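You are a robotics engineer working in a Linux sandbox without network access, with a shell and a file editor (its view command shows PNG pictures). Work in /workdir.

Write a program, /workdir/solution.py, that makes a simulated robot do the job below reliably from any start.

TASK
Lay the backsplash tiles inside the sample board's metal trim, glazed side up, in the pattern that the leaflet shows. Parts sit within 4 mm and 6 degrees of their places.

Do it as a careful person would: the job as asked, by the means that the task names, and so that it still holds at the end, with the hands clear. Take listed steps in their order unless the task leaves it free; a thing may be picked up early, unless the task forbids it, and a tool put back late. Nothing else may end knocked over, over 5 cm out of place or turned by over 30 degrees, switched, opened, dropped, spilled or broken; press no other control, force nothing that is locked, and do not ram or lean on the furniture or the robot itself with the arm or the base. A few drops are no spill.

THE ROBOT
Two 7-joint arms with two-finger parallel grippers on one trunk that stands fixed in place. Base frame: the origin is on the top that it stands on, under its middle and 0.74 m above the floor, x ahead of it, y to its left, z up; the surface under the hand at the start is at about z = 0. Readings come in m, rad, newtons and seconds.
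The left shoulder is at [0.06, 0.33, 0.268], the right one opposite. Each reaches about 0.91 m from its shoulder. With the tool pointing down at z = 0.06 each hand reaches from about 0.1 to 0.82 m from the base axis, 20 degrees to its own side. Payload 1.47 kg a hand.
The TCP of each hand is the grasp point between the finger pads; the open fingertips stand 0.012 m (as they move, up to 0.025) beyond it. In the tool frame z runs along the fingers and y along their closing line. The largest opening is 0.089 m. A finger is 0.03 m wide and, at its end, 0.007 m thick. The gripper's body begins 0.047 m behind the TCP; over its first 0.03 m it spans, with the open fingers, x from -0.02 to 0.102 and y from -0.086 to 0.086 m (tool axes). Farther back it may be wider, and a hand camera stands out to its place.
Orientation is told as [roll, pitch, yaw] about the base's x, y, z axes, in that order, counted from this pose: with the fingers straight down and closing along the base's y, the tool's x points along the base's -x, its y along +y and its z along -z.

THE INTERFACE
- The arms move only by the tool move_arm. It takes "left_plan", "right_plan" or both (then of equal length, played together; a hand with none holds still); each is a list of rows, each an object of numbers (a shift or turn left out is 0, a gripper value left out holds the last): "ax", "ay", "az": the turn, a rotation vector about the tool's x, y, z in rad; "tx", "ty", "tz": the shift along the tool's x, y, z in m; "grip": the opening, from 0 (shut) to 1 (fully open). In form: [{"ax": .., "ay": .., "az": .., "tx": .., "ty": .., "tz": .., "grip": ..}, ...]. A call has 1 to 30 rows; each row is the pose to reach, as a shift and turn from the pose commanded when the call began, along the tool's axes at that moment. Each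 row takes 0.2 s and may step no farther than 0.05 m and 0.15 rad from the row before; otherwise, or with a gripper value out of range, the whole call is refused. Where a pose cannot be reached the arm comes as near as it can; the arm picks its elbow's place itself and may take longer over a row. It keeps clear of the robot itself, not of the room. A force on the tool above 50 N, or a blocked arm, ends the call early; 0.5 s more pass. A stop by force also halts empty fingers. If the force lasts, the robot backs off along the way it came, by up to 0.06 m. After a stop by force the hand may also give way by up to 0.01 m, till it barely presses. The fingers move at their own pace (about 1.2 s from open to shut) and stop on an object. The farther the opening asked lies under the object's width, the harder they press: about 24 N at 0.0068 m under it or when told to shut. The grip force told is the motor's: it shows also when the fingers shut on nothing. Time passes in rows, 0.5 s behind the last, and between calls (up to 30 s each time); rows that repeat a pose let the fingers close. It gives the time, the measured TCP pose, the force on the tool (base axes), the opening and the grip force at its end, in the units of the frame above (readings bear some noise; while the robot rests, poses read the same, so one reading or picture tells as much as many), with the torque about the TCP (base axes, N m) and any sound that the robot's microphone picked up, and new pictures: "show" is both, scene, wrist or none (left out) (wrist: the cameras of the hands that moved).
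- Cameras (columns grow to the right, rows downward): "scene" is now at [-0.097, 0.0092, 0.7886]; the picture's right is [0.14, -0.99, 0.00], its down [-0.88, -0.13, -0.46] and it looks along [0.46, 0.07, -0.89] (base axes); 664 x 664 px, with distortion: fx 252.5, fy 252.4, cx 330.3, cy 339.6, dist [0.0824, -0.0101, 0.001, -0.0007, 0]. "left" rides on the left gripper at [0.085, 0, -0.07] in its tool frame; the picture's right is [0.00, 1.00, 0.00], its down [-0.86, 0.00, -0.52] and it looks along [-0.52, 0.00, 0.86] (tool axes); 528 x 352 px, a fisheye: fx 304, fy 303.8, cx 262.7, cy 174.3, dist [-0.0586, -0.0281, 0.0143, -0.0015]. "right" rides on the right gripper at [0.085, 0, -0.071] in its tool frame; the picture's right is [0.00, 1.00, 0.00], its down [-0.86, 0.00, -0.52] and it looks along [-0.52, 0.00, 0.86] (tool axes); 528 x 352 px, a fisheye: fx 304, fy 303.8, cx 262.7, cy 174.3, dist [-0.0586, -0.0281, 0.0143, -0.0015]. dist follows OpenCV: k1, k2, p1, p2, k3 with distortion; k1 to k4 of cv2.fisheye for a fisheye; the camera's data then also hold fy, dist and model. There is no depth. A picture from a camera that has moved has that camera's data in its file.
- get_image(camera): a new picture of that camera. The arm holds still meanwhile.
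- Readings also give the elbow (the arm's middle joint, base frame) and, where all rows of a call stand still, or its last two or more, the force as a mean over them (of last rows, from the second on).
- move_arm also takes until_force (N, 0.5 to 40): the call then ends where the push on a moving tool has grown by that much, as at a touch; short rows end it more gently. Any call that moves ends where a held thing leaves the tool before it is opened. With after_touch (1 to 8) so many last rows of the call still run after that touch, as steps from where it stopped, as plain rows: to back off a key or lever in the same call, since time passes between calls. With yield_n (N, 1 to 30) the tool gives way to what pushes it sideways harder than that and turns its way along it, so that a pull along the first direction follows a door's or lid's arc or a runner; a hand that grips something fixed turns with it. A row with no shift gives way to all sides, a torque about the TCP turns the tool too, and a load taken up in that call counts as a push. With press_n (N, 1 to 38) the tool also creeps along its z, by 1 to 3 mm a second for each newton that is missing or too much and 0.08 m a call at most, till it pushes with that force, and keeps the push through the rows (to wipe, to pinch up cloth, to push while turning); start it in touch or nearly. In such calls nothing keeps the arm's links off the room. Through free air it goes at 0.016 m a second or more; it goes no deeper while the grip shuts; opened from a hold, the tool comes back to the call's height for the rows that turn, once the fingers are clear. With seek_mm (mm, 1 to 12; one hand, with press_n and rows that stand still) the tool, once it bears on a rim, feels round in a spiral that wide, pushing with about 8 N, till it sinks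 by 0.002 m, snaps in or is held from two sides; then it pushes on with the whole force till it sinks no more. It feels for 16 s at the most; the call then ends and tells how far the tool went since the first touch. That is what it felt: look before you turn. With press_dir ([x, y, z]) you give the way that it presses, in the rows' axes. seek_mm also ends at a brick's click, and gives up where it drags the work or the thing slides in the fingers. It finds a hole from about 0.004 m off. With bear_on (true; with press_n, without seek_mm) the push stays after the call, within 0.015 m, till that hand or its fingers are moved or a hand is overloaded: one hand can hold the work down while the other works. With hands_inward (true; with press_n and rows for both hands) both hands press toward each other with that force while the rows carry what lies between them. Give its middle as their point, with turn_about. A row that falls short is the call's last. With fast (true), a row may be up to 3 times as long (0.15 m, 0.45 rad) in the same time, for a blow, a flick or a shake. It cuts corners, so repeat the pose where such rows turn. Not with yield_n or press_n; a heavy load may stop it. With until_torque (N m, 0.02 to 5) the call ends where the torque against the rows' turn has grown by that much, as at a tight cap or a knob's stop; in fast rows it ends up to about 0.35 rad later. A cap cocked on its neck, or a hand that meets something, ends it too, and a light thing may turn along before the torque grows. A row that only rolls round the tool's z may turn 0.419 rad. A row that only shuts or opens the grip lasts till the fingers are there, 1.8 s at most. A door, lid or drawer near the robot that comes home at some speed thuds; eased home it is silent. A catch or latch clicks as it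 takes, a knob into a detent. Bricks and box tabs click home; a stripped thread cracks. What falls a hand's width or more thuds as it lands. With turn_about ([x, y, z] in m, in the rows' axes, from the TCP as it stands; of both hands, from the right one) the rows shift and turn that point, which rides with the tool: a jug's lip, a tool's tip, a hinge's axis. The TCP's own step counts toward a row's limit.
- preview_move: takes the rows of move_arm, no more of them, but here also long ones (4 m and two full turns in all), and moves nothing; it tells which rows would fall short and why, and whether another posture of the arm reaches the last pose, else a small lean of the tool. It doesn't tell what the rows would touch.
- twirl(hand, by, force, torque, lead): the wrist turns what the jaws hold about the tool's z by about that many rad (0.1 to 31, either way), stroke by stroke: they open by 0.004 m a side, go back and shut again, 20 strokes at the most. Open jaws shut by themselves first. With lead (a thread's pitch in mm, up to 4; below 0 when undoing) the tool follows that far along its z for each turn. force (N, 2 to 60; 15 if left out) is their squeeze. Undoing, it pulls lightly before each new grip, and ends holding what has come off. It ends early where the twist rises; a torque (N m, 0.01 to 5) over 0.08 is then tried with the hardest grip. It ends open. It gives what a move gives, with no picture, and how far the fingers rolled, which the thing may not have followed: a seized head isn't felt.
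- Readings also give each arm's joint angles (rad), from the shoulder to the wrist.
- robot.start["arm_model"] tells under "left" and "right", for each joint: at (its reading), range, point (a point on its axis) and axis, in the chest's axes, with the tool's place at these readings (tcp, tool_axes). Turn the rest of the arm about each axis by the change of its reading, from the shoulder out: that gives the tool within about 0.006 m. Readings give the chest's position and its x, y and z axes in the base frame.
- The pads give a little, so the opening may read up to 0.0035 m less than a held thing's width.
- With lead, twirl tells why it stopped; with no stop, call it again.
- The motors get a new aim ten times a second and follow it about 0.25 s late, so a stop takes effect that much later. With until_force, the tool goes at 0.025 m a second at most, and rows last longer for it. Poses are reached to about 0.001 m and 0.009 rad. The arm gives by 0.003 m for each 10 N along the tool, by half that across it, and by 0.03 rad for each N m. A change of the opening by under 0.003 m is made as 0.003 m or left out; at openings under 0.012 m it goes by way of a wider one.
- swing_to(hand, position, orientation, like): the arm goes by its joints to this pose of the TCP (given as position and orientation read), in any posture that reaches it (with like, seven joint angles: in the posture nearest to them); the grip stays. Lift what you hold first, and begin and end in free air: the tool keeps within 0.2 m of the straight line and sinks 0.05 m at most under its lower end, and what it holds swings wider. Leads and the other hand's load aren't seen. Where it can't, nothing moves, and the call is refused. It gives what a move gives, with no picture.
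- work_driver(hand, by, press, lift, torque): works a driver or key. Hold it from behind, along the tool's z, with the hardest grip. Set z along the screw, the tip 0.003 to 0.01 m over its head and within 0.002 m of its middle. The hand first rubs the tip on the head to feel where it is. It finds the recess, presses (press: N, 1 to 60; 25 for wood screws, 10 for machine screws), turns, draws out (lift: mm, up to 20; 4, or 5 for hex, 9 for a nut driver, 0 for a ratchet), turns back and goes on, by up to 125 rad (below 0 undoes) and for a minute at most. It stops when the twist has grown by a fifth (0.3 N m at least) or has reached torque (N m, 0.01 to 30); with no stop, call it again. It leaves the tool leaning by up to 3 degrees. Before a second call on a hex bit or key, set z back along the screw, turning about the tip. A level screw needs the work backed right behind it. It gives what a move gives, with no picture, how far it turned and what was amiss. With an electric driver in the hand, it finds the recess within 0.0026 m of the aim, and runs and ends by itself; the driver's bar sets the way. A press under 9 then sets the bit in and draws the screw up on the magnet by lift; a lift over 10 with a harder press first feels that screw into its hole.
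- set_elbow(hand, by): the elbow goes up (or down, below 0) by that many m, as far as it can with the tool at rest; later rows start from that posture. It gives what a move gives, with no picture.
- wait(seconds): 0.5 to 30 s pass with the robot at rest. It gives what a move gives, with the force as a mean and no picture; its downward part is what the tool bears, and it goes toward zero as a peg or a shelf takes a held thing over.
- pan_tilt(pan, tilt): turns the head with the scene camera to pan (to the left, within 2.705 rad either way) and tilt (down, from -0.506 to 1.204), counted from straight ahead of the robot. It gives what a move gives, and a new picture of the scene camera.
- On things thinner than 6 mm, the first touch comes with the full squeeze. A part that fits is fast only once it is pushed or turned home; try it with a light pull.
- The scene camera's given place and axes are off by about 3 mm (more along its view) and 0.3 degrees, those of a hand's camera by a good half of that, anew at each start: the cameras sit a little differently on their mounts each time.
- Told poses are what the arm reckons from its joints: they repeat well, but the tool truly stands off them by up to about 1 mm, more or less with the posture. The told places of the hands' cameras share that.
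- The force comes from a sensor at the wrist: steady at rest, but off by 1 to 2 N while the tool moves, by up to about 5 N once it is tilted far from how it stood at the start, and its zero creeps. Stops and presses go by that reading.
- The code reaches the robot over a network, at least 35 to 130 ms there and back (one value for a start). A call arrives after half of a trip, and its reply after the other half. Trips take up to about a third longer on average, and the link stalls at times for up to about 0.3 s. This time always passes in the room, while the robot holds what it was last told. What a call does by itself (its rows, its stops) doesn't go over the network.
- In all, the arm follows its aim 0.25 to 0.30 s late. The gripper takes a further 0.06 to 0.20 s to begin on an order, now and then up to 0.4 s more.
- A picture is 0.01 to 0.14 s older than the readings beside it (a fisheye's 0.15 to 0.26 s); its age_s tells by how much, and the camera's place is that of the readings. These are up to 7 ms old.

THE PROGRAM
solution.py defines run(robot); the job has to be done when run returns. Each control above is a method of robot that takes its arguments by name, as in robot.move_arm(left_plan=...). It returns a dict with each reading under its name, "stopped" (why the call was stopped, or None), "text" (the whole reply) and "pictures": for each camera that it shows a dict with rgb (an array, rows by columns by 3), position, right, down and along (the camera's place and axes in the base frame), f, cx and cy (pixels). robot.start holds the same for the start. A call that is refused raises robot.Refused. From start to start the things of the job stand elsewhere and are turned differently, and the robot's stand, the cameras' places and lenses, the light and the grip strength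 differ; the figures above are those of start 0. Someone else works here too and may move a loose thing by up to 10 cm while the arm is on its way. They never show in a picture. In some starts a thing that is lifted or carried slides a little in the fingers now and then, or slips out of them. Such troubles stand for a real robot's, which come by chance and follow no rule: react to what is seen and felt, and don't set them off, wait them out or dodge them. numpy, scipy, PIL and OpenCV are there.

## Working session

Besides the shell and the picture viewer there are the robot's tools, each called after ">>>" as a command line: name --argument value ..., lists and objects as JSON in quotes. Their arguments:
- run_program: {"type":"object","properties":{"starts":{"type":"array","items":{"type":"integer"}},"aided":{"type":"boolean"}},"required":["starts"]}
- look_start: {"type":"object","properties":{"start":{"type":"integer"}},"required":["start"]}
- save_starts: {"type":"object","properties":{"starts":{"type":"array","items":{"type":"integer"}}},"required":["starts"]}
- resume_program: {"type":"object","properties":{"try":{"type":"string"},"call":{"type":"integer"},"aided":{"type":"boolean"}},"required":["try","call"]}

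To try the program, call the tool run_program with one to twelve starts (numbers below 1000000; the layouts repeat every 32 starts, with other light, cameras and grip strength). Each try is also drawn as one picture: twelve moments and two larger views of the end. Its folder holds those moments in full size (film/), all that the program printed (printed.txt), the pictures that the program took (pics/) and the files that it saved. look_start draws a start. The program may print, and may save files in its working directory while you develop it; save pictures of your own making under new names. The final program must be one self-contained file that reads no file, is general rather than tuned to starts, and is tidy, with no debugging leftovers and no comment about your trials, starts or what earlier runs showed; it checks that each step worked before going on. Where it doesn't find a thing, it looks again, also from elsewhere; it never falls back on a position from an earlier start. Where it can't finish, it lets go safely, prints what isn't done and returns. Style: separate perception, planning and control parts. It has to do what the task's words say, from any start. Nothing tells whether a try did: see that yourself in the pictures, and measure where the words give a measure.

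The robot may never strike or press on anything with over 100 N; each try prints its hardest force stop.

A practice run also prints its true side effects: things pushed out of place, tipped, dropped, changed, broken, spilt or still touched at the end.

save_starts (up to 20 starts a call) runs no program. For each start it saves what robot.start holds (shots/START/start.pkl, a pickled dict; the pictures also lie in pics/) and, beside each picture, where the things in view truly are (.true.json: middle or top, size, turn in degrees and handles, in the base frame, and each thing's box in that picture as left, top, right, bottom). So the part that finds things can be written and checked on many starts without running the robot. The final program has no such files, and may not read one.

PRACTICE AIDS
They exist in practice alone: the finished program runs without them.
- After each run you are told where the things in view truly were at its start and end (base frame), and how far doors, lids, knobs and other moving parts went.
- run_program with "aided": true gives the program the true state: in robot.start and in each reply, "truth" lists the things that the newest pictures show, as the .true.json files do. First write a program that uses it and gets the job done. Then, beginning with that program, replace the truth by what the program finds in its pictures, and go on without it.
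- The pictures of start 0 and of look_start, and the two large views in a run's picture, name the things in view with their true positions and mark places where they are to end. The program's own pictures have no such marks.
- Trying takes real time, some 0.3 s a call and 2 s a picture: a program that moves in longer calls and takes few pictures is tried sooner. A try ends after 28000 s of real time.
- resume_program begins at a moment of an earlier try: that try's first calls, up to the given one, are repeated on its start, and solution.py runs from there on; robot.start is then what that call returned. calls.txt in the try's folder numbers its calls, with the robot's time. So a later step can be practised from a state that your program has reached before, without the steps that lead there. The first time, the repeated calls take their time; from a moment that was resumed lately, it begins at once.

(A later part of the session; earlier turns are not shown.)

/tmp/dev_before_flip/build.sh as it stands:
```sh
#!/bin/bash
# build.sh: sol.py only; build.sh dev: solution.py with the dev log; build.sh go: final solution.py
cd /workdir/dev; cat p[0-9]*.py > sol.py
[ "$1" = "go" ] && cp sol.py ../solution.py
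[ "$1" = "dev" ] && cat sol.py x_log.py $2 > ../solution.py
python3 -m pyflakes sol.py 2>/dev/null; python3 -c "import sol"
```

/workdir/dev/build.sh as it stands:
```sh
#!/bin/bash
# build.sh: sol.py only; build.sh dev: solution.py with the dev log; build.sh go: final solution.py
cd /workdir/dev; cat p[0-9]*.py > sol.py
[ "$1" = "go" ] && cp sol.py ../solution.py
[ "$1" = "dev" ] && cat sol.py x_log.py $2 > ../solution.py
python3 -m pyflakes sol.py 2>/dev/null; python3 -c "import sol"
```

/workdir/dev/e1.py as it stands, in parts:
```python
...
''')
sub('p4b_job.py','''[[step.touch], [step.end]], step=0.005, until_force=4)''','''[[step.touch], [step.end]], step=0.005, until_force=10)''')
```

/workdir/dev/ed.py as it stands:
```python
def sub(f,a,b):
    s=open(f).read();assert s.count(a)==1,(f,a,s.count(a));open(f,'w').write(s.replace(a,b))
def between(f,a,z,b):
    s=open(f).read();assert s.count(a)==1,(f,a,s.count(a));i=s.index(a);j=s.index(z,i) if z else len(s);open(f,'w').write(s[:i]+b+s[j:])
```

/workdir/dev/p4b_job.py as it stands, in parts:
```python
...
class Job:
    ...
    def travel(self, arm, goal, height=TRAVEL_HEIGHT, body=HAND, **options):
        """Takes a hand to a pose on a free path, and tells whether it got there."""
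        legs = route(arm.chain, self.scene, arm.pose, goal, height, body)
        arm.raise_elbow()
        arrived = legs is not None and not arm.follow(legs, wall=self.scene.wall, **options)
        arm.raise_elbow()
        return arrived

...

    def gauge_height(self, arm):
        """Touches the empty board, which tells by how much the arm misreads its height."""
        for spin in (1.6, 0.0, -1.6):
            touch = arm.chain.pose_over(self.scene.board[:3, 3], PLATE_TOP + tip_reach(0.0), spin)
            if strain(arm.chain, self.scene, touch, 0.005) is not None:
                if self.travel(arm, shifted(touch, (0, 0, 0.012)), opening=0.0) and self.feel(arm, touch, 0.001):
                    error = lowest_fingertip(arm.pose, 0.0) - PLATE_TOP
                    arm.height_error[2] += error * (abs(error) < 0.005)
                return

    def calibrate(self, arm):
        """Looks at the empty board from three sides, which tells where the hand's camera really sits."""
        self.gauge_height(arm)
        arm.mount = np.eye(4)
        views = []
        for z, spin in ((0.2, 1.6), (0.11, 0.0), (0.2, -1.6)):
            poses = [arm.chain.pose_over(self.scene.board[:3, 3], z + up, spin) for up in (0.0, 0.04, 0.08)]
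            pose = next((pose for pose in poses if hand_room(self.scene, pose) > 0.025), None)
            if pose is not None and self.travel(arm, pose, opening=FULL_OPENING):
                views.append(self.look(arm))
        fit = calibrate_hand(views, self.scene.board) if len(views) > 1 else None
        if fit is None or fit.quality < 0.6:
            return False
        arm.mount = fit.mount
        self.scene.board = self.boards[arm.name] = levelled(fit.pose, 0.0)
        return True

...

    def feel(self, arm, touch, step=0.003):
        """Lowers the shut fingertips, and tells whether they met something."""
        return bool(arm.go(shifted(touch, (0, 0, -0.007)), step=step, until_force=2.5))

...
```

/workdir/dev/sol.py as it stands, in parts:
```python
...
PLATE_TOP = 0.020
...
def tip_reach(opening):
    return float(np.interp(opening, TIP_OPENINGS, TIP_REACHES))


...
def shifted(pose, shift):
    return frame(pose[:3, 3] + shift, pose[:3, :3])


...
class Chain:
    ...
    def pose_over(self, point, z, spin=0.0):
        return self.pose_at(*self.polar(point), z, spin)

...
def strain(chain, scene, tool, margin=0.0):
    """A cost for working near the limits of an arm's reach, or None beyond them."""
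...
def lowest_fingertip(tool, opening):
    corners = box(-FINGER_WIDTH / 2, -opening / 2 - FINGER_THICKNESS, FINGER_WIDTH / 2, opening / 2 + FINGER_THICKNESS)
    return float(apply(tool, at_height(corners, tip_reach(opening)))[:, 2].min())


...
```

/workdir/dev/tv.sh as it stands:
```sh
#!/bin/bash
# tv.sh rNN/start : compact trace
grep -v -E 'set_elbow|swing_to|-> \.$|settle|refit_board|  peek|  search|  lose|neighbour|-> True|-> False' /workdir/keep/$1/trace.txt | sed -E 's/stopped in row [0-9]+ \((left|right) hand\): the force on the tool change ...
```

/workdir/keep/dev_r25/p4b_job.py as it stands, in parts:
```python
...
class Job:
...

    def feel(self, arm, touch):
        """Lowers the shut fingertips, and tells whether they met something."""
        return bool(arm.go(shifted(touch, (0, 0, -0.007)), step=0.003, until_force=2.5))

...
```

>>> run_program --starts '[96,100,119,103]'

```text
start 96: the program ran to its end; ended at 365 s after 168 calls; force stops 2, the hardest at 50 N; side effects: none; picture: runs/027_start96/film.png
truly, at the start (base frame, m): tile sample board middle [0.276, 0.047, 0.015], turned 178.0 degrees; angled tile middle [0.375, -0.184, 0.006], turned -20.0 degrees; angled tile middle [0.535, 0.438, 0.006], turned -91.0 degrees; liner tile middle [0.264, -0.367, 0.006], turned -92.0 degrees; mini subway tile middle [0.232, 0.308, 0.006], turned -126.0 degrees; mini subway tile middle [0.243, -0.222, 0.006], turned -87.0 degrees; flower tile middle [0.516, 0.342, 0.006], turned -92.0 degrees; mini subway tile middle [0.408, 0.296, 0.006], turned 129.0 degrees; mini subway tile middle [0.481, -0.161, 0.006], turned 26.0 degrees; liner tile middle [0.439, 0.557, 0.006], turned -136.0 degrees; angled tile middle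 [0.444, -0.333, 0.006], turned -36.0 degrees; angled tile middle [0.17, 0.431, 0.006], turned -72.0 degrees; leaflet middle [0.667, 0.072, 0.133], turned -90.0 degrees
truly, at the end (base frame, m): tile sample board middle [0.276, 0.047, 0.015], turned 178.0 degrees; angled tile middle [0.375, -0.184, 0.006], turned -20.0 degrees; angled tile middle [0.535, 0.438, 0.006], turned -91.0 degrees; liner tile middle [0.264, -0.367, 0.006], turned -92.0 degrees; mini subway tile middle [0.232, 0.308, 0.006], turned -126.0 degrees; mini subway tile middle [0.243, -0.222, 0.006], turned -87.0 degrees; flower tile middle [0.516, 0.342, 0.006], turned -92.0 degrees; mini subway tile middle [0.408, 0.296, 0.006], turned 129.0 degrees; mini subway tile middle [0.481, -0.161, 0.006], turned 26.0 degrees; liner tile middle [0.439, 0.557, 0.006], turned -136.0 degrees; angled tile middle [0.444, -0.333, 0.006], turned -36.0 degrees; angled tile middle [0.17, 0.431, 0.006], turned -72.0 degrees
('left', 0.024, 0.003) 0.3 0.4 0.1 0.2 0.1 0.1 0.2 0.2 0.3 0.2 0.2 -0.2
('left', 0.049, 0.003) -0.1 0.2 -0.2 -0.1 1.1 0.0 0.0 0.0 0.2 -0.0 0.1 0.2
('left', 0.0, 0.0005) X0.3 0.2 0.2 0.1 0.1 0.4 0.2 0.3 0.3 X0.2 0.3 0.1
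('right', 0.024, 0.003) -0.2 -0.0 -0.1 0.1 0.1 -0.1 0.0 0.1 0.2 0.0 -0.2 0.1
('right', 0.049, 0.003) -0.0 -0.2 -0.2 -0.1 -0.2 -0.1 -0.2 0.0 -0.1 0.0 0.1 -0.3
('right', 0.0, 0.0005) 0.1 0.1 0.0 -0.1 -0.0 0.0 0.2 0.2 0.1 -0.1 0.2 -0.1
All tiles are laid.
{'carry': 0, 'drag': 0, 'turn_over': 0, 'topple': 0, 'set_down': 0, 'lose': 0, 'review': 0, 'check_board': 0, 'feels_laid': 0} blocked 0 stops 72

start 100: the program ran to its end; ended at 365 s after 170 calls; force stops 0; side effects: none; picture: runs/027_start100/film.png
truly, at the start (base frame, m): tile sample board middle [0.352, -0.064, 0.015], turned 172.0 degrees; angled tile middle [0.313, -0.257, 0.006], turned -89.0 degrees; angled tile middle [0.502, 0.476, 0.006], turned -159.0 degrees; liner tile middle [0.407, -0.465, 0.006], turned 48.0 degrees; mini subway tile middle [0.363, 0.276, 0.006], turned -121.0 degrees; mini subway tile middle [0.227, -0.339, 0.006], turned 67.0 degrees; flower tile middle [0.501, 0.115, 0.006], turned 112.0 degrees; mini subway tile middle [0.594, 0.293, 0.006], turned 136.0 degrees; mini subway tile middle [0.473, -0.239, 0.006], turned -98.0 degrees; liner tile middle [0.185, 0.253, 0.006], turned 57.0 degrees; angled tile middle [0.485, -0.326, 0.006], turned 94.0 degrees; angled tile middle [0.342, 0.135, 0.006], turned 143.0 degrees; leaflet middle [0.669, -0.043, 0.133], turned -93.0 degrees
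truly, at the end (base frame, m): tile sample board middle [0.352, -0.064, 0.015], turned 172.0 degrees; angled tile middle [0.313, -0.257, 0.006], turned -89.0 degrees; angled tile middle [0.502, 0.476, 0.006], turned -159.0 degrees; liner tile middle [0.407, -0.465, 0.006], turned 48.0 degrees; mini subway tile middle [0.363, 0.276, 0.006], turned -121.0 degrees; mini subway tile middle [0.227, -0.339, 0.006], turned 67.0 degrees; flower tile middle [0.501, 0.115, 0.006], turned 112.0 degrees; mini subway tile middle [0.594, 0.293, 0.006], turned 136.0 degrees; mini subway tile middle [0.473, -0.239, 0.006], turned -98.0 degrees; liner tile middle [0.185, 0.253, 0.006], turned 57.0 degrees; angled tile middle [0.485, -0.326, 0.006], turned 94.0 degrees; angled tile middle [0.342, 0.135, 0.006], turned 143.0 degrees
('left', 0.024, 0.003) -0.3 -0.0 0.0 -0.2 0.0 -0.1 0.1 -0.1 -0.1 -0.2 0.1 -0.1
('left', 0.049, 0.003) 0.0 -0.5 -0.2 -0.3 -0.2 -0.2 -0.4 -0.2 -0.0 -0.2 -0.2 -0.1
('left', 0.0, 0.0005) 0.0 -0.3 -0.1 -0.2 -0.1 -0.1 0.0 -0.2 -0.1 -0.0 -0.4 -0.2
('right', 0.024, 0.003) 0.3 -0.0 0.1 0.3 0.2 0.1 0.2 0.2 0.3 0.3 0.2 0.1
('right', 0.049, 0.003) 0.3 0.4 0.2 0.3 0.1 0.2 0.3 0.0 0.3 0.3 0.1 0.2
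('right', 0.0, 0.0005) 0.2 0.1 0.3 0.1 0.2 0.4 0.3 0.1 0.2 0.3 0.3 0.2
All tiles are laid.
{'carry': 0, 'drag': 0, 'turn_over': 0, 'topple': 0, 'set_down': 0, 'lose': 0, 'review': 0, 'check_board': 0, 'feels_laid': 0} blocked 0 stops 72

start 119: the program ran to its end; ended at 399 s after 184 calls; force stops 0; side effects: none; picture: runs/027_start119/film.png
truly, at the start (base frame, m): tile sample board middle [0.349, -0.1, 0.015], turned -90.0 degrees; angled tile middle [0.077, -0.13, 0.006], turned -25.0 degrees; angled tile middle [0.514, 0.279, 0.006], turned 20.0 degrees; liner tile middle [0.16, -0.49, 0.006], turned 5.0 degrees; mini subway tile middle [0.395, 0.132, 0.006], turned -103.0 degrees; mini subway tile middle [0.431, -0.562, 0.006], turned -46.0 degrees; flower tile middle [0.507, -0.037, 0.006], turned 78.0 degrees; mini subway tile middle [0.517, 0.125, 0.006], turned 168.0 degrees; mini subway tile middle [0.298, -0.351, 0.006], turned -44.0 degrees; liner tile middle [0.38, 0.29, 0.006], turned 80.0 degrees; angled tile middle [0.501, -0.363, 0.006], turned -35.0 degrees; angled tile middle [0.228, 0.268, 0.006], turned 90.0 degrees; leaflet middle [0.677, -0.1, 0.133], turned -90.0 degrees
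truly, at the end (base frame, m): tile sample board middle [0.349, -0.1, 0.015], turned -90.0 degrees; angled tile middle [0.077, -0.13, 0.006], turned -25.0 degrees; angled tile middle [0.514, 0.279, 0.006], turned 20.0 degrees; liner tile middle [0.16, -0.49, 0.006], turned 5.0 degrees; mini subway tile middle [0.395, 0.132, 0.006], turned -103.0 degrees; mini subway tile middle [0.431, -0.562, 0.006], turned -46.0 degrees; flower tile middle [0.507, -0.037, 0.006], turned 78.0 degrees; mini subway tile middle [0.517, 0.125, 0.006], turned 168.0 degrees; mini subway tile middle [0.298, -0.351, 0.006], turned -44.0 degrees; liner tile middle [0.38, 0.29, 0.006], turned 80.0 degrees; angled tile middle [0.501, -0.363, 0.006], turned -35.0 degrees; angled tile middle [0.228, 0.268, 0.006], turned 90.0 degrees
('left', 0.024, 0.003) -0.3 0.0 -0.2 -0.4 -0.1 -0.2 -0.0 -0.1 -0.0 -0.4 0.1 -0.0
('left', 0.049, 0.003) -0.1 -0.3 -0.0 -0.4 -0.2 -0.1 -0.2 -0.3 -0.0 -0.1 -0.2 -0.3
('left', 0.0, 0.0005) -0.2 -0.1 -0.2 -0.2 -0.1 -0.3 -0.2 -0.4 -0.3 -0.5 -0.3 -0.2
('right', 0.024, 0.003) -2.0 -2.1 -2.0 -2.0 -2.2 -2.2 -1.9 -2.0 -2.1 -1.9 -2.0 -1.9
('right', 0.049, 0.003) -2.1 -1.8 -2.0 -2.3 -2.0 -2.4 -2.1 -2.2 -1.9 -2.1 -2.1 -2.1
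('right', 0.0, 0.0005) -1.8 -2.1 -2.2 -2.1 -2.0 -2.2 -2.0 -2.0 -2.0 -2.1 -2.3 -2.3
All tiles are laid.
{'carry': 0, 'drag': 0, 'turn_over': 0, 'topple': 0, 'set_down': 0, 'lose': 0, 'review': 0, 'check_board': 0, 'feels_laid': 0} blocked 0 stops 72

start 103: the program ran to its end; ended at 389 s after 168 calls; force stops 0; side effects: none; picture: runs/027_start103/film.png
truly, at the start (base frame, m): tile sample board middle [0.324, 0.003, 0.015], turned -94.0 degrees; angled tile middle [0.257, -0.251, 0.006], turned 136.0 degrees; angled tile middle [0.532, 0.37, 0.006], turned -108.0 degrees; liner tile middle [0.455, -0.51, 0.006], turned -160.0 degrees; mini subway tile middle [0.373, 0.304, 0.006], turned 95.0 degrees; mini subway tile middle [0.371, -0.28, 0.006], turned -157.0 degrees; flower tile middle [0.507, 0.107, 0.006], turned 139.0 degrees; mini subway tile middle [0.51, 0.228, 0.006], turned -173.0 degrees; mini subway tile middle [0.514, -0.073, 0.006], turned 22.0 degrees; liner tile middle [0.389, 0.527, 0.006], turned -114.0 degrees; angled tile middle [0.497, -0.332, 0.006], turned 150.0 degrees; angled tile middle [0.243, 0.262, 0.006], turned -83.0 degrees; leaflet middle [0.679, -0.055, 0.133], turned -89.0 degrees
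truly, at the end (base frame, m): tile sample board middle [0.324, 0.003, 0.015], turned -94.0 degrees; angled tile middle [0.257, -0.251, 0.006], turned 136.0 degrees; angled tile middle [0.532, 0.37, 0.006], turned -108.0 degrees; liner tile middle [0.455, -0.51, 0.006], turned -160.0 degrees; mini subway tile middle [0.373, 0.304, 0.006], turned 95.0 degrees; mini subway tile middle [0.371, -0.28, 0.006], turned -157.0 degrees; flower tile middle [0.507, 0.107, 0.006], turned 139.0 degrees; mini subway tile middle [0.51, 0.228, 0.006], turned -173.0 degrees; mini subway tile middle [0.514, -0.073, 0.006], turned 22.0 degrees; liner tile middle [0.389, 0.527, 0.006], turned -114.0 degrees; angled tile middle [0.497, -0.332, 0.006], turned 150.0 degrees; angled tile middle [0.243, 0.262, 0.006], turned -83.0 degrees
('left', 0.024, 0.003) -0.0 0.2 -0.1 0.2 0.1 -0.0 0.1 0.0 -0.1 0.1 -0.0 0.1
('left', 0.049, 0.003) 0.2 -0.0 0.2 0.1 0.1 0.2 0.2 0.2 0.0 0.0 0.0 0.2
('left', 0.0, 0.0005) 0.1 0.1 0.0 0.1 0.2 0.3 0.2 0.2 0.2 0.2 0.1 0.1
('right', 0.024, 0.003) -0.9 -1.1 -0.7 -1.1 -0.9 -0.9 -0.8 -1.0 -0.8 -0.9 -0.8 -1.0
('right', 0.049, 0.003) -1.1 -0.7 -1.2 -0.8 -0.8 -0.9 -0.9 -1.2 -1.0 -0.7 -1.0 -1.1
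('right', 0.0, 0.0005) -0.7 -1.0 -1.0 -0.9 -1.1 -0.9 -1.1 -0.6 -0.9 -1.0 -1.1 -1.1
All tiles are laid.
{'carry': 0, 'drag': 0, 'turn_over': 0, 'topple': 0, 'set_down': 0, 'lose': 0, 'review': 0, 'check_board': 0, 'feels_laid': 0} blocked 0 stops 72
```

```bash
cd /workdir/dev; python3 - <<'E'
from ed import *
between('p4b_job.py','    def gauge_height(self, arm):','    def calibrate(self, arm):','''    def gauge_height(self, arm, opening=0.024):
        """Touches the empty board with parted fingers, which tells by how much the arm misreads its height."""
        for spin in (1.6, 0.0, -1.6):
            touch = arm.chain.pose_over(self.scene.board[:3, 3], PLATE_TOP + tip_reach(opening), spin)
            if strain(arm.chain, self.scene, touch, 0.005) is not None:
                if self.travel(arm, shifted(touch, (0, 0, 0.02)), opening=opening) and self.feel(arm, touch):
                    error = lowest_fingertip(arm.pose, opening) - PLATE_TOP
                    arm.height_error[2] += error * (abs(error) < 0.005)
                return

''')
sub('p4b_job.py','''    def feel(self, arm, touch, step=0.003):
        """Lowers the shut fingertips,''','''    def feel(self, arm, touch):
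        """Lowers the fingertips,''')
sub('p4b_job.py','''step=step, until_force=2.5))''','''step=0.003, until_force=2.5))''')
E
./build.sh dev x_drop.py; cat kp.sh
```

```text
#!/bin/bash
# kp.sh NN: keep the runs of try NN and the sources
cd /workdir; mkdir -p keep/r$1 keep/dev_r$1; cp dev/p[0-9]*.py keep/dev_r$1/; for d in runs/0$1_start*; do cp -r $d keep/r$1/${d##*start}; done; date
```

>>> run_program --starts '[112,113,115,118,120,121,122,124,125,127,110,111]'

```text
start 112: the program ran to its end; ended at 1156 s after 741 calls; force stops 0; side effects: none; picture: runs/028_start112/film.png
truly, at the start (base frame, m): tile sample board middle [0.349, 0.0, 0.015], turned -90.0 degrees; angled tile middle [0.29, -0.283, 0.006], turned -171.0 degrees; angled tile middle [0.52, 0.296, 0.006], turned -94.0 degrees; liner tile middle [0.327, -0.44, 0.006], turned -99.0 degrees; mini subway tile middle [0.236, 0.242, 0.006], turned -53.0 degrees; mini subway tile middle [0.18, -0.226, 0.006], turned 85.0 degrees; flower tile middle [0.515, -0.071, 0.006], turned -118.0 degrees; mini subway tile middle [0.519, 0.148, 0.006], turned -157.0 degrees; mini subway tile middle [0.525, -0.198, 0.006], turned 176.0 degrees; liner tile middle [0.504, 0.501, 0.006], turned 177.0 degrees; angled tile middle [0.427, -0.293, 0.006], turned -165.0 degrees; angled tile middle [0.35, 0.357, 0.006], turned -107.0 degrees; leaflet middle [0.679, -0.02, 0.133], turned -90.0 degrees
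truly, at the end (base frame, m): tile sample board middle [0.349, 0.0, 0.015], turned -90.0 degrees; angled tile middle [0.329, 0.126, 0.026], turned -90.0 degrees; angled tile middle [0.329, -0.126, 0.026], turned -90.0 degrees; liner tile middle [0.355, 0.088, 0.026], turned -90.0 degrees; mini subway tile middle [0.406, -0.024, 0.026], turned 0.0 degrees; mini subway tile middle [0.33, -0.049, 0.026], turned 91.0 degrees; flower tile middle [0.354, 0.002, 0.026], turned -90.0 degrees; mini subway tile middle [0.381, 0.052, 0.026], turned -90.0 degrees; mini subway tile middle [0.304, 0.027, 0.026], turned -180.0 degrees; liner tile middle [0.355, -0.086, 0.026], turned 90.0 degrees; angled tile middle [0.381, 0.126, 0.026], turned 90.0 degrees; angled tile middle [0.381, -0.125, 0.026], turned 90.0 degrees
All tiles are laid.
{'carry': 29, 'drag': 7, 'turn_over': 0, 'topple': 4, 'set_down': 3, 'lose': 23, 'review': 0, 'check_board': 4, 'feels_laid': 0} blocked 11 stops 45

start 113: the program ran to its end; ended at 645 s after 440 calls; force stops 0; side effects: none; picture: runs/028_start113/film.png
truly, at the start (base frame, m): tile sample board middle [0.254, 0.049, 0.015], turned 0.0 degrees; angled tile middle [0.239, -0.181, 0.006], turned -44.0 degrees; angled tile middle [0.541, 0.303, 0.006], turned 61.0 degrees; liner tile middle [0.482, -0.374, 0.006], turned 124.0 degrees; mini subway tile middle [0.307, 0.205, 0.006], turned -88.0 degrees; mini subway tile middle [0.364, -0.179, 0.006], turned -15.0 degrees; flower tile middle [0.491, 0.119, 0.006], turned 19.0 degrees; mini subway tile middle [0.257, 0.467, 0.006], turned -4.0 degrees; mini subway tile middle [0.505, -0.067, 0.006], turned -171.0 degrees; liner tile middle [0.51, 0.497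, 0.006], turned 171.0 degrees; angled tile middle [0.513, -0.244, 0.006], turned 18.0 degrees; angled tile middle [0.389, 0.351, 0.006], turned 74.0 degrees; leaflet middle [0.675, -0.012, 0.133], turned -88.0 degrees
truly, at the end (base frame, m): tile sample board middle [0.254, 0.049, 0.015], turned 0.0 degrees; angled tile middle [0.128, 0.03, 0.026], turned 0.0 degrees; angled tile middle [0.38, 0.028, 0.026], turned 0.0 degrees; liner tile middle [0.34, 0.055, 0.026], turned 180.0 degrees; mini subway tile middle [0.202, 0.081, 0.026], turned 179.0 degrees; mini subway tile middle [0.227, 0.004, 0.026], turned -90.0 degrees; flower tile middle [0.254, 0.053, 0.026], turned -1.0 degrees; mini subway tile middle [0.278, 0.105, 0.026], turned -90.0 degrees; mini subway tile middle [0.303, 0.029, 0.026], turned 180.0 degrees; liner tile middle [0.165, 0.054, 0.026], turned -1.0 degrees; angled tile middle [0.129, 0.082, 0.026], turned 180.0 degrees; angled tile middle [0.38, 0.079, 0.026], turned 180.0 degrees
All tiles are laid.
{'carry': 18, 'drag': 2, 'turn_over': 0, 'topple': 1, 'set_down': 1, 'lose': 9, 'review': 0, 'check_board': 2, 'feels_laid': 0} blocked 5 stops 23

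start 115: the program ran to its end; ended at 1629 s after 981 calls; force stops 0; side effects: none; picture: runs/028_start115/film.png
truly, at the start (base frame, m): tile sample board middle [0.346, -0.019, 0.015], turned -90.0 degrees; angled tile middle [0.309, -0.248, 0.006], turned -83.0 degrees; angled tile middle [0.559, 0.335, 0.006], turned -71.0 degrees; liner tile middle [0.556, -0.368, 0.006], turned -91.0 degrees; mini subway tile middle [0.218, 0.243, 0.006], turned -114.0 degrees; mini subway tile middle [0.298, -0.328, 0.006], turned -94.0 degrees; flower tile middle [0.513, 0.069, 0.006], turned 36.0 degrees; mini subway tile middle [0.391, 0.253, 0.006], turned -107.0 degrees; mini subway tile middle [0.184, -0.399, 0.006], turned 166.0 degrees; liner tile middle [0.365, 0.527, 0.006], turned 139.0 degrees; angled tile middle [0.511, -0.131, 0.006], turned -10.0 degrees; angled tile middle [0.351, 0.355, 0.006], turned -60.0 degrees; leaflet middle [0.671, 0.041, 0.133], turned -90.0 degrees
truly, at the end (base frame, m): tile sample board middle [0.346, -0.019, 0.015], turned -90.0 degrees; angled tile middle [0.309, -0.247, 0.006], turned -84.0 degrees; angled tile middle [0.559, 0.333, 0.006], turned -71.0 degrees; liner tile middle [0.351, 0.07, 0.026], turned -90.0 degrees; mini subway tile middle [0.403, -0.042, 0.026], turned -179.0 degrees; mini subway tile middle [0.377, 0.033, 0.026], turned -89.0 degrees; flower tile middle [0.351, -0.017, 0.026], turned 1.0 degrees; mini subway tile middle [0.301, 0.007, 0.026], turned -179.0 degrees; mini subway tile middle [0.328, -0.073, 0.026], turned -87.0 degrees; liner tile middle [0.351, -0.117, 0.032], turned 155.0 degrees; angled tile middle [0.377, 0.107, 0.026], turned 91.0 degrees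; angled tile middle [0.325, 0.107, 0.026], turned -90.0 degrees
Not done: the yellow tile of step 10 couldn't be laid. Tiles not laid: 6 (flower), 8 (white), 9 (liner), 10 (yellow), 11 (green).
{'carry': 24, 'drag': 6, 'turn_over': 0, 'topple': 0, 'set_down': 8, 'lose': 10, 'review': 0, 'check_board': 8, 'feels_laid': 8} blocked 38 stops 89

start 118: the program ran to its end; ended at 620 s after 408 calls; force stops 0; side effects: none; picture: runs/028_start118/film.png
truly, at the start (base frame, m): tile sample board middle [0.27, 0.013, 0.015], turned 178.0 degrees; angled tile middle [0.257, -0.154, 0.006], turned -87.0 degrees; angled tile middle [0.565, 0.469, 0.006], turned -2.0 degrees; liner tile middle [0.598, -0.337, 0.006], turned -127.0 degrees; mini subway tile middle [0.292, 0.354, 0.006], turned 110.0 degrees; mini subway tile middle [0.36, -0.351, 0.006], turned -106.0 degrees; flower tile middle [0.463, 0.203, 0.006], turned -85.0 degrees; mini subway tile middle [0.543, 0.363, 0.006], turned -94.0 degrees; mini subway tile middle [0.44, -0.19, 0.006], turned 16.0 degrees; liner tile middle [0.299, 0.212, 0.006], turned -144.0 degrees; angled tile middle [0.252, -0.251, 0.006], turned 101.0 degrees; angled tile middle [0.335, 0.632, 0.006], turned -114.0 degrees; leaflet middle [0.643, 0.012, 0.133], turned -84.0 degrees
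truly, at the end (base frame, m): tile sample board middle [0.27, 0.013, 0.015], turned 178.0 degrees; angled tile middle [0.144, -0.014, 0.026], turned -2.0 degrees; angled tile middle [0.395, -0.021, 0.026], turned -2.0 degrees; liner tile middle [0.184, 0.01, 0.026], turned -2.0 degrees; mini subway tile middle [0.223, 0.034, 0.026], turned -2.0 degrees; mini subway tile middle [0.299, 0.057, 0.026], turned -92.0 degrees; flower tile middle [0.273, 0.007, 0.026], turned -92.0 degrees; mini subway tile middle [0.246, -0.043, 0.026], turned -92.0 degrees; mini subway tile middle [0.321, -0.02, 0.026], turned -2.0 degrees; liner tile middle [0.359, 0.003, 0.026], turned 178.0 degrees; angled tile middle [0.146, 0.037, 0.026], turned 178.0 degrees; angled tile middle [0.396, 0.028, 0.026], turned 178.0 degrees
All tiles are laid.
{'carry': 19, 'drag': 1, 'turn_over': 0, 'topple': 0, 'set_down': 0, 'lose': 7, 'review': 1, 'check_board': 1, 'feels_laid': 0} blocked 0 stops 20

start 120: the program ran to its end; ended at 621 s after 425 calls; force stops 0; side effects: none; picture: runs/028_start120/film.png
truly, at the start (base frame, m): tile sample board middle [0.382, -0.007, 0.015], turned -87.0 degrees; angled tile middle [0.161, -0.182, 0.006], turned 129.0 degrees; angled tile middle [0.596, 0.262, 0.006], turned -98.0 degrees; liner tile middle [0.447, -0.466, 0.006], turned 124.0 degrees; mini subway tile middle [0.306, 0.241, 0.006], turned 76.0 degrees; mini subway tile middle [0.262, -0.367, 0.006], turned 102.0 degrees; flower tile middle [0.54, -0.132, 0.006], turned 88.0 degrees; mini subway tile middle [0.43, 0.25, 0.006], turned -29.0 degrees; mini subway tile middle [0.448, -0.25, 0.006], turned -113.0 degrees; liner tile middle [0.441, 0.455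, 0.006], turned -57.0 degrees; angled tile middle [0.415, -0.35, 0.006], turned -102.0 degrees; angled tile middle [0.213, 0.364, 0.006], turned 58.0 degrees; leaflet middle [0.679, -0.026, 0.133], turned -90.0 degrees
truly, at the end (base frame, m): tile sample board middle [0.382, -0.007, 0.015], turned -87.0 degrees; angled tile middle [0.357, 0.118, 0.026], turned -87.0 degrees; angled tile middle [0.37, -0.133, 0.026], turned -86.0 degrees; liner tile middle [0.392, -0.092, 0.026], turned 93.0 degrees; mini subway tile middle [0.335, 0.017, 0.026], turned 3.0 degrees; mini subway tile middle [0.365, -0.057, 0.026], turned 93.0 degrees; flower tile middle [0.387, -0.006, 0.026], turned 94.0 degrees; mini subway tile middle [0.41, 0.046, 0.026], turned -87.0 degrees; mini subway tile middle [0.44, -0.028, 0.026], turned 4.0 degrees; liner tile middle [0.383, 0.082, 0.026], turned -87.0 degrees; angled tile middle [0.407, 0.121, 0.026], turned 93.0 degrees; angled tile middle [0.422, -0.131, 0.026], turned 93.0 degrees
All tiles are laid.
{'carry': 17, 'drag': 2, 'turn_over': 0, 'topple': 1, 'set_down': 0, 'lose': 8, 'review': 0, 'check_board': 1, 'feels_laid': 1} blocked 1 stops 22

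start 121: the program ran to its end; ended at 668 s after 435 calls; force stops 0; side effects: none; picture: runs/028_start121/film.png
truly, at the start (base frame, m): tile sample board middle [0.352, 0.057, 0.015], turned -89.0 degrees; angled tile middle [0.161, -0.081, 0.006], turned 99.0 degrees; angled tile middle [0.565, 0.383, 0.006], turned 170.0 degrees; liner tile middle [0.267, -0.438, 0.006], turned -57.0 degrees; mini subway tile middle [0.296, 0.295, 0.006], turned -99.0 degrees; mini subway tile middle [0.273, -0.299, 0.006], turned 4.0 degrees; flower tile middle [0.517, 0.194, 0.006], turned -49.0 degrees; mini subway tile middle [0.568, 0.29, 0.006], turned 91.0 degrees; mini subway tile middle [0.471, -0.182, 0.006], turned 109.0 degrees; liner tile middle [0.438, 0.563, 0.006], turned -99.0 degrees; angled tile middle [0.513, -0.288, 0.006], turned -80.0 degrees; angled tile middle [0.203, 0.4, 0.006], turned -34.0 degrees; leaflet middle [0.672, 0.008, 0.133], turned -90.0 degrees
truly, at the end (base frame, m): tile sample board middle [0.352, 0.057, 0.015], turned -89.0 degrees; angled tile middle [0.329, 0.182, 0.026], turned -89.0 degrees; angled tile middle [0.381, 0.184, 0.026], turned 92.0 degrees; liner tile middle [0.361, -0.027, 0.026], turned -89.0 degrees; mini subway tile middle [0.383, 0.111, 0.026], turned -89.0 degrees; mini subway tile middle [0.334, 0.009, 0.026], turned 91.0 degrees; flower tile middle [0.357, 0.059, 0.026], turned -89.0 degrees; mini subway tile middle [0.409, 0.035, 0.026], turned 1.0 degrees; mini subway tile middle [0.307, 0.082, 0.026], turned -179.0 degrees; liner tile middle [0.356, 0.147, 0.026], turned -89.0 degrees; angled tile middle [0.335, -0.069, 0.026], turned -89.0 degrees; angled tile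 middle [0.387, -0.067, 0.026], turned 91.0 degrees
All tiles are laid.
{'carry': 18, 'drag': 2, 'turn_over': 0, 'topple': 0, 'set_down': 0, 'lose': 8, 'review': 0, 'check_board': 1, 'feels_laid': 0} blocked 1 stops 21

start 122: the program ran to its end; ended at 681 s after 451 calls; force stops 0; side effects: none; picture: runs/028_start122/film.png
truly, at the start (base frame, m): tile sample board middle [0.282, 0.064, 0.015], turned -179.0 degrees; angled tile middle [0.238, -0.121, 0.006], turned -93.0 degrees; angled tile middle [0.376, 0.457, 0.006], turned -90.0 degrees; liner tile middle [0.394, -0.291, 0.006], turned 123.0 degrees; mini subway tile middle [0.375, 0.252, 0.006], turned 178.0 degrees; mini subway tile middle [0.178, -0.222, 0.006], turned 119.0 degrees; flower tile middle [0.407, 0.361, 0.006], turned 82.0 degrees; mini subway tile middle [0.524, 0.42, 0.006], turned -74.0 degrees; mini subway tile middle [0.388, -0.101, 0.006], turned -102.0 degrees; liner tile middle [0.239, 0.286, 0.006], turned -142.0 degrees; angled tile middle [0.528, -0.18, 0.006], turned -103.0 degrees; angled tile middle [0.133, 0.491, 0.006], turned 62.0 degrees; leaflet middle [0.586, 0.115, 0.133], turned -92.0 degrees
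truly, at the end (base frame, m): tile sample board middle [0.282, 0.064, 0.015], turned -179.0 degrees; angled tile middle [0.407, 0.086, 0.026], turned -179.0 degrees; angled tile middle [0.408, 0.035, 0.026], turned 1.0 degrees; liner tile middle [0.371, 0.06, 0.026], turned -179.0 degrees; mini subway tile middle [0.308, 0.109, 0.026], turned 91.0 degrees; mini subway tile middle [0.233, 0.082, 0.026], turned -179.0 degrees; flower tile middle [0.283, 0.059, 0.026], turned 1.0 degrees; mini subway tile middle [0.259, 0.007, 0.026], turned -89.0 degrees; mini subway tile middle [0.334, 0.034, 0.026], turned 1.0 degrees; liner tile middle [0.196, 0.056, 0.026], turned -179.0 degrees; angled tile middle [0.156, 0.082, 0.026], turned -179.0 degrees; angled tile middle [0.157, 0.031, 0.026], turned 1.0 degrees
All tiles are laid.
{'carry': 16, 'drag': 5, 'turn_over': 0, 'topple': 0, 'set_down': 0, 'lose': 6, 'review': 0, 'check_board': 1, 'feels_laid': 0} blocked 2 stops 30

start 124: the program ran to its end; ended at 637 s after 450 calls; force stops 1, the hardest at 50 N; side effects: none; picture: runs/028_start124/film.png
truly, at the start (base frame, m): tile sample board middle [0.256, -0.006, 0.015], turned -8.0 degrees; angled tile middle [0.186, -0.212, 0.006], turned -80.0 degrees; angled tile middle [0.276, 0.37, 0.006], turned -80.0 degrees; liner tile middle [0.403, -0.25, 0.006], turned -171.0 degrees; mini subway tile middle [0.212, 0.54, 0.006], turned 177.0 degrees; mini subway tile middle [0.268, -0.337, 0.006], turned 167.0 degrees; flower tile middle [0.378, 0.171, 0.006], turned -165.0 degrees; mini subway tile middle [0.494, 0.298, 0.006], turned 96.0 degrees; mini subway tile middle [0.38, -0.47, 0.006], turned 96.0 degrees; liner tile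 middle [0.442, 0.447, 0.006], turned 151.0 degrees; angled tile middle [0.485, -0.29, 0.006], turned -169.0 degrees; angled tile middle [0.264, 0.271, 0.006], turned 82.0 degrees; leaflet middle [0.575, 0.038, 0.133], turned -92.0 degrees
truly, at the end (base frame, m): tile sample board middle [0.256, -0.006, 0.015], turned -8.0 degrees; angled tile middle [0.385, 0.007, 0.026], turned 172.0 degrees; angled tile middle [0.136, 0.042, 0.026], turned 172.0 degrees; liner tile middle [0.17, 0.011, 0.026], turned 172.0 degrees; mini subway tile middle [0.224, -0.047, 0.026], turned 82.0 degrees; mini subway tile middle [0.303, -0.033, 0.026], turned -8.0 degrees; flower tile middle [0.256, -0.001, 0.026], turned 172.0 degrees; mini subway tile middle [0.288, 0.046, 0.026], turned 82.0 degrees; mini subway tile middle [0.21, 0.032, 0.026], turned 172.0 degrees; liner tile middle [0.342, -0.013, 0.026], turned -8.0 degrees; angled tile middle [0.378, -0.044, 0.026], turned -8.0 degrees; angled tile middle [0.129, -0.009, 0.026], turned -8.0 degrees
All tiles are laid.
{'carry': 18, 'drag': 4, 'turn_over': 0, 'topple': 0, 'set_down': 0, 'lose': 8, 'review': 0, 'check_board': 1, 'feels_laid': 0} blocked 0 stops 27

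start 125: the program ran to its end; ended at 580 s after 392 calls; force stops 0; side effects: none; picture: runs/028_start125/film.png
truly, at the start (base frame, m): tile sample board middle [0.255, 0.026, 0.015], turned -178.0 degrees; angled tile middle [0.219, -0.217, 0.006], turned -92.0 degrees; angled tile middle [0.471, 0.345, 0.006], turned -152.0 degrees; liner tile middle [0.398, -0.512, 0.006], turned 141.0 degrees; mini subway tile middle [0.292, 0.229, 0.006], turned 3.0 degrees; mini subway tile middle [0.262, -0.346, 0.006], turned -97.0 degrees; flower tile middle [0.506, 0.135, 0.006], turned -124.0 degrees; mini subway tile middle [0.48, 0.239, 0.006], turned 97.0 degrees; mini subway tile middle [0.406, -0.153, 0.006], turned -104.0 degrees; liner tile middle [0.392, 0.513, 0.006], turned 78.0 degrees; angled tile middle [0.508, -0.304, 0.006], turned -103.0 degrees; angled tile middle [0.216, 0.41, 0.006], turned -83.0 degrees; leaflet middle [0.667, -0.023, 0.133], turned -87.0 degrees
truly, at the end (base frame, m): tile sample board middle [0.255, 0.026, 0.015], turned -178.0 degrees; angled tile middle [0.381, 0.048, 0.026], turned -178.0 degrees; angled tile middle [0.129, 0.043, 0.026], turned -178.0 degrees; liner tile middle [0.345, 0.022, 0.026], turned -178.0 degrees; mini subway tile middle [0.28, 0.071, 0.026], turned -88.0 degrees; mini subway tile middle [0.206, 0.044, 0.026], turned 2.0 degrees; flower tile middle [0.257, 0.021, 0.026], turned -179.0 degrees; mini subway tile middle [0.234, -0.032, 0.026], turned 92.0 degrees; mini subway tile middle [0.307, -0.005, 0.026], turned 2.0 degrees; liner tile middle [0.17, 0.017, 0.026], turned 2.0 degrees; angled tile middle [0.382, -0.001, 0.026], turned 2.0 degrees; angled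 tile middle [0.131, -0.01, 0.026], turned 2.0 degrees
All tiles are laid.
{'carry': 17, 'drag': 1, 'turn_over': 0, 'topple': 0, 'set_down': 0, 'lose': 6, 'review': 0, 'check_board': 1, 'feels_laid': 0} blocked 0 stops 18

start 127: the program ran to its end; ended at 668 s after 437 calls; force stops 0; side effects: none; picture: runs/028_start127/film.png
truly, at the start (base frame, m): tile sample board middle [0.227, -0.008, 0.015], turned 99.0 degrees; angled tile middle [0.294, -0.25, 0.006], turned -89.0 degrees; angled tile middle [0.514, 0.332, 0.006], turned 30.0 degrees; liner tile middle [0.293, -0.374, 0.006], turned -138.0 degrees; mini subway tile middle [0.289, 0.296, 0.006], turned -33.0 degrees; mini subway tile middle [0.335, -0.539, 0.006], turned -178.0 degrees; flower tile middle [0.411, 0.14, 0.006], turned -6.0 degrees; mini subway tile middle [0.468, -0.113, 0.006], turned 146.0 degrees; mini subway tile middle [0.433, -0.244, 0.006], turned -78.0 degrees; liner tile middle [0.327, 0.504, 0.006], turned 126.0 degrees; angled tile middle [0.528, -0.399, 0.006], turned 39.0 degrees; angled tile middle [0.415, 0.267, 0.006], turned 167.0 degrees; leaflet middle [0.679, -0.02, 0.133], turned -90.0 degrees
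truly, at the end (base frame, m): tile sample board middle [0.227, -0.008, 0.015], turned 99.0 degrees; angled tile middle [0.175, 0.11, 0.026], turned -81.0 degrees; angled tile middle [0.216, -0.138, 0.026], turned -81.0 degrees; liner tile middle [0.236, -0.097, 0.026], turned -81.0 degrees; mini subway tile middle [0.276, -0.027, 0.026], turned -171.0 degrees; mini subway tile middle [0.239, 0.043, 0.026], turned -81.0 degrees; flower tile middle [0.223, -0.01, 0.026], turned 10.0 degrees; mini subway tile middle [0.204, -0.064, 0.026], turned 99.0 degrees; mini subway tile middle [0.167, 0.006, 0.026], turned 9.0 degrees; liner tile middle [0.207, 0.076, 0.026], turned -81.0 degrees; angled tile middle [0.227, 0.119, 0.026], turned 99.0 degrees; angled tile middle [0.267, -0.13, 0.026], turned 99.0 degrees
All tiles are laid.
{'carry': 22, 'drag': 0, 'turn_over': 0, 'topple': 0, 'set_down': 1, 'lose': 9, 'review': 1, 'check_board': 2, 'feels_laid': 0} blocked 0 stops 20

start 110: the program ran to its end; ended at 612 s after 404 calls; force stops 0; side effects: none; picture: runs/028_start110/film.png
truly, at the start (base frame, m): tile sample board middle [0.205, 0.019, 0.015], turned -87.0 degrees; angled tile middle [0.178, -0.265, 0.006], turned -95.0 degrees; angled tile middle [0.496, 0.334, 0.006], turned -122.0 degrees; liner tile middle [0.286, -0.415, 0.006], turned -179.0 degrees; mini subway tile middle [0.447, 0.204, 0.006], turned -112.0 degrees; mini subway tile middle [0.416, -0.157, 0.006], turned 82.0 degrees; flower tile middle [0.409, 0.028, 0.006], turned -128.0 degrees; mini subway tile middle [0.272, 0.523, 0.006], turned -112.0 degrees; mini subway tile middle [0.396, -0.247, 0.006], turned 110.0 degrees; liner tile middle [0.334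, 0.428, 0.006], turned -106.0 degrees; angled tile middle [0.386, -0.392, 0.006], turned 52.0 degrees; angled tile middle [0.182, 0.378, 0.006], turned 132.0 degrees; leaflet middle [0.629, -0.02, 0.133], turned -90.0 degrees
truly, at the end (base frame, m): tile sample board middle [0.205, 0.019, 0.015], turned -87.0 degrees; angled tile middle [0.18, 0.144, 0.026], turned -87.0 degrees; angled tile middle [0.191, -0.108, 0.026], turned -87.0 degrees; liner tile middle [0.208, 0.108, 0.026], turned -87.0 degrees; mini subway tile middle [0.235, 0.073, 0.026], turned -87.0 degrees; mini subway tile middle [0.16, 0.044, 0.026], turned 3.0 degrees; flower tile middle [0.211, 0.021, 0.026], turned -177.0 degrees; mini subway tile middle [0.189, -0.031, 0.026], turned 93.0 degrees; mini subway tile middle [0.263, -0.001, 0.026], turned -177.0 degrees; liner tile middle [0.215, -0.067, 0.026], turned 93.0 degrees; angled tile middle [0.23, 0.146, 0.026], turned 93.0 degrees; angled tile middle [0.243, -0.104, 0.026], turned 93.0 degrees
All tiles are laid.
{'carry': 16, 'drag': 3, 'turn_over': 0, 'topple': 0, 'set_down': 0, 'lose': 5, 'review': 0, 'check_board': 1, 'feels_laid': 0} blocked 1 stops 29

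start 111: the program ran to its end; ended at 742 s after 518 calls; force stops 0; side effects: none; picture: runs/028_start111/film.png
truly, at the start (base frame, m): tile sample board middle [0.349, -0.1, 0.015], turned -90.0 degrees; angled tile middle [0.362, -0.41, 0.006], turned 19.0 degrees; angled tile middle [0.463, 0.148, 0.006], turned -27.0 degrees; liner tile middle [0.18, -0.245, 0.006], turned 2.0 degrees; mini subway tile middle [0.214, 0.181, 0.006], turned -48.0 degrees; mini subway tile middle [0.315, -0.537, 0.006], turned -47.0 degrees; flower tile middle [0.507, -0.052, 0.006], turned -126.0 degrees; mini subway tile middle [0.66, 0.217, 0.006], turned -54.0 degrees; mini subway tile middle [0.578, -0.454, 0.006], turned 54.0 degrees; liner tile middle [0.209, 0.313, 0.006], turned 107.0 degrees; angled tile middle [0.47, -0.35, 0.006], turned -102.0 degrees; angled tile middle [0.437, 0.356, 0.006], turned 115.0 degrees; leaflet middle [0.663, -0.113, 0.133], turned -88.0 degrees
truly, at the end (base frame, m): tile sample board middle [0.349, -0.1, 0.015], turned -90.0 degrees; angled tile middle [0.329, 0.026, 0.026], turned -90.0 degrees; angled tile middle [0.381, 0.026, 0.026], turned 90.0 degrees; liner tile middle [0.356, -0.011, 0.026], turned -90.0 degrees; mini subway tile middle [0.406, -0.122, 0.026], turned 0.0 degrees; mini subway tile middle [0.304, -0.073, 0.026], turned 0.0 degrees; flower tile middle [0.354, -0.1, 0.026], turned -180.0 degrees; mini subway tile middle [0.33, -0.149, 0.026], turned -90.0 degrees; mini subway tile middle [0.381, -0.048, 0.026], turned 90.0 degrees; liner tile middle [0.354, -0.186, 0.026], turned 90.0 degrees; angled tile middle [0.329, -0.225, 0.026], turned -90.0 degrees; angled tile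 middle [0.381, -0.225, 0.026], turned 90.0 degrees
All tiles are laid.
{'carry': 20, 'drag': 3, 'turn_over': 0, 'topple': 0, 'set_down': 0, 'lose': 9, 'review': 0, 'check_board': 1, 'feels_laid': 0} blocked 2 stops 31
```

```bash
cd /workdir; dev/kp.sh 28; grep -B8 -A3 "50 N" keep/r28/124/trace.txt | cut -c1-220; dev/tv.sh r28/115 150 > /tmp/t115.txt; wc -l /tmp/t115.txt; grep -n "^fill\|DROP" /tmp/t115.txt
```

```text
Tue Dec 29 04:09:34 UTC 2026
 #12 set_elbow left [-0.079, -0.543, 0.988, 2.395, 0.504, 1.117, 1.178] -> [0.346, -0.353, 0.627, 2.412, 0.243, 1.028, 1.395] 1.2s time_s: 21.5 left_position: [0.2577, 0.0097, 0.2002] left_or
 #13 picture left t 21.5
 #15 picture left t 24.8
 #17 picture left t 28.1
 calibrate_hand  -> Fit(258.1 -0.1 -0.0 | -8.06 t0.0) mount [-0.3  1.4 -0.4][0.1 0.1 0. ] q0.81
-> True
calibrate right
 gauge_height right
  #20 stop: stopped in row 9 (right hand): the force on the tool passed its limit at 50 N (the readings are from after the stop); the commanded pose is now the measured one [0.2581, -0.0003, 0.0453] F [0.0, 0.1, -0.2] T 
 #22 picture right t 46.1
 #24 picture right t 49.4
 #26 picture right t 52.6
749 /tmp/t115.txt
31:fill 0
38:  DROP green (336.3 -221.0 59.0 | -54.05 t0.0)
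60:fill 1
66:  DROP yellow (509.1 -350.6 59.0 | 63.29 t0.0)
97:fill 2
114:fill 3
133:fill 4
150:fill 5
167:fill 6
173:  DROP white (345.0 -60.4 59.0 | 11.30 t0.0)
193:fill 7
210:  DROP white (304.6 -44.2 59.0 | -71.81 t0.0)
233:fill 8
614:fill 9
```

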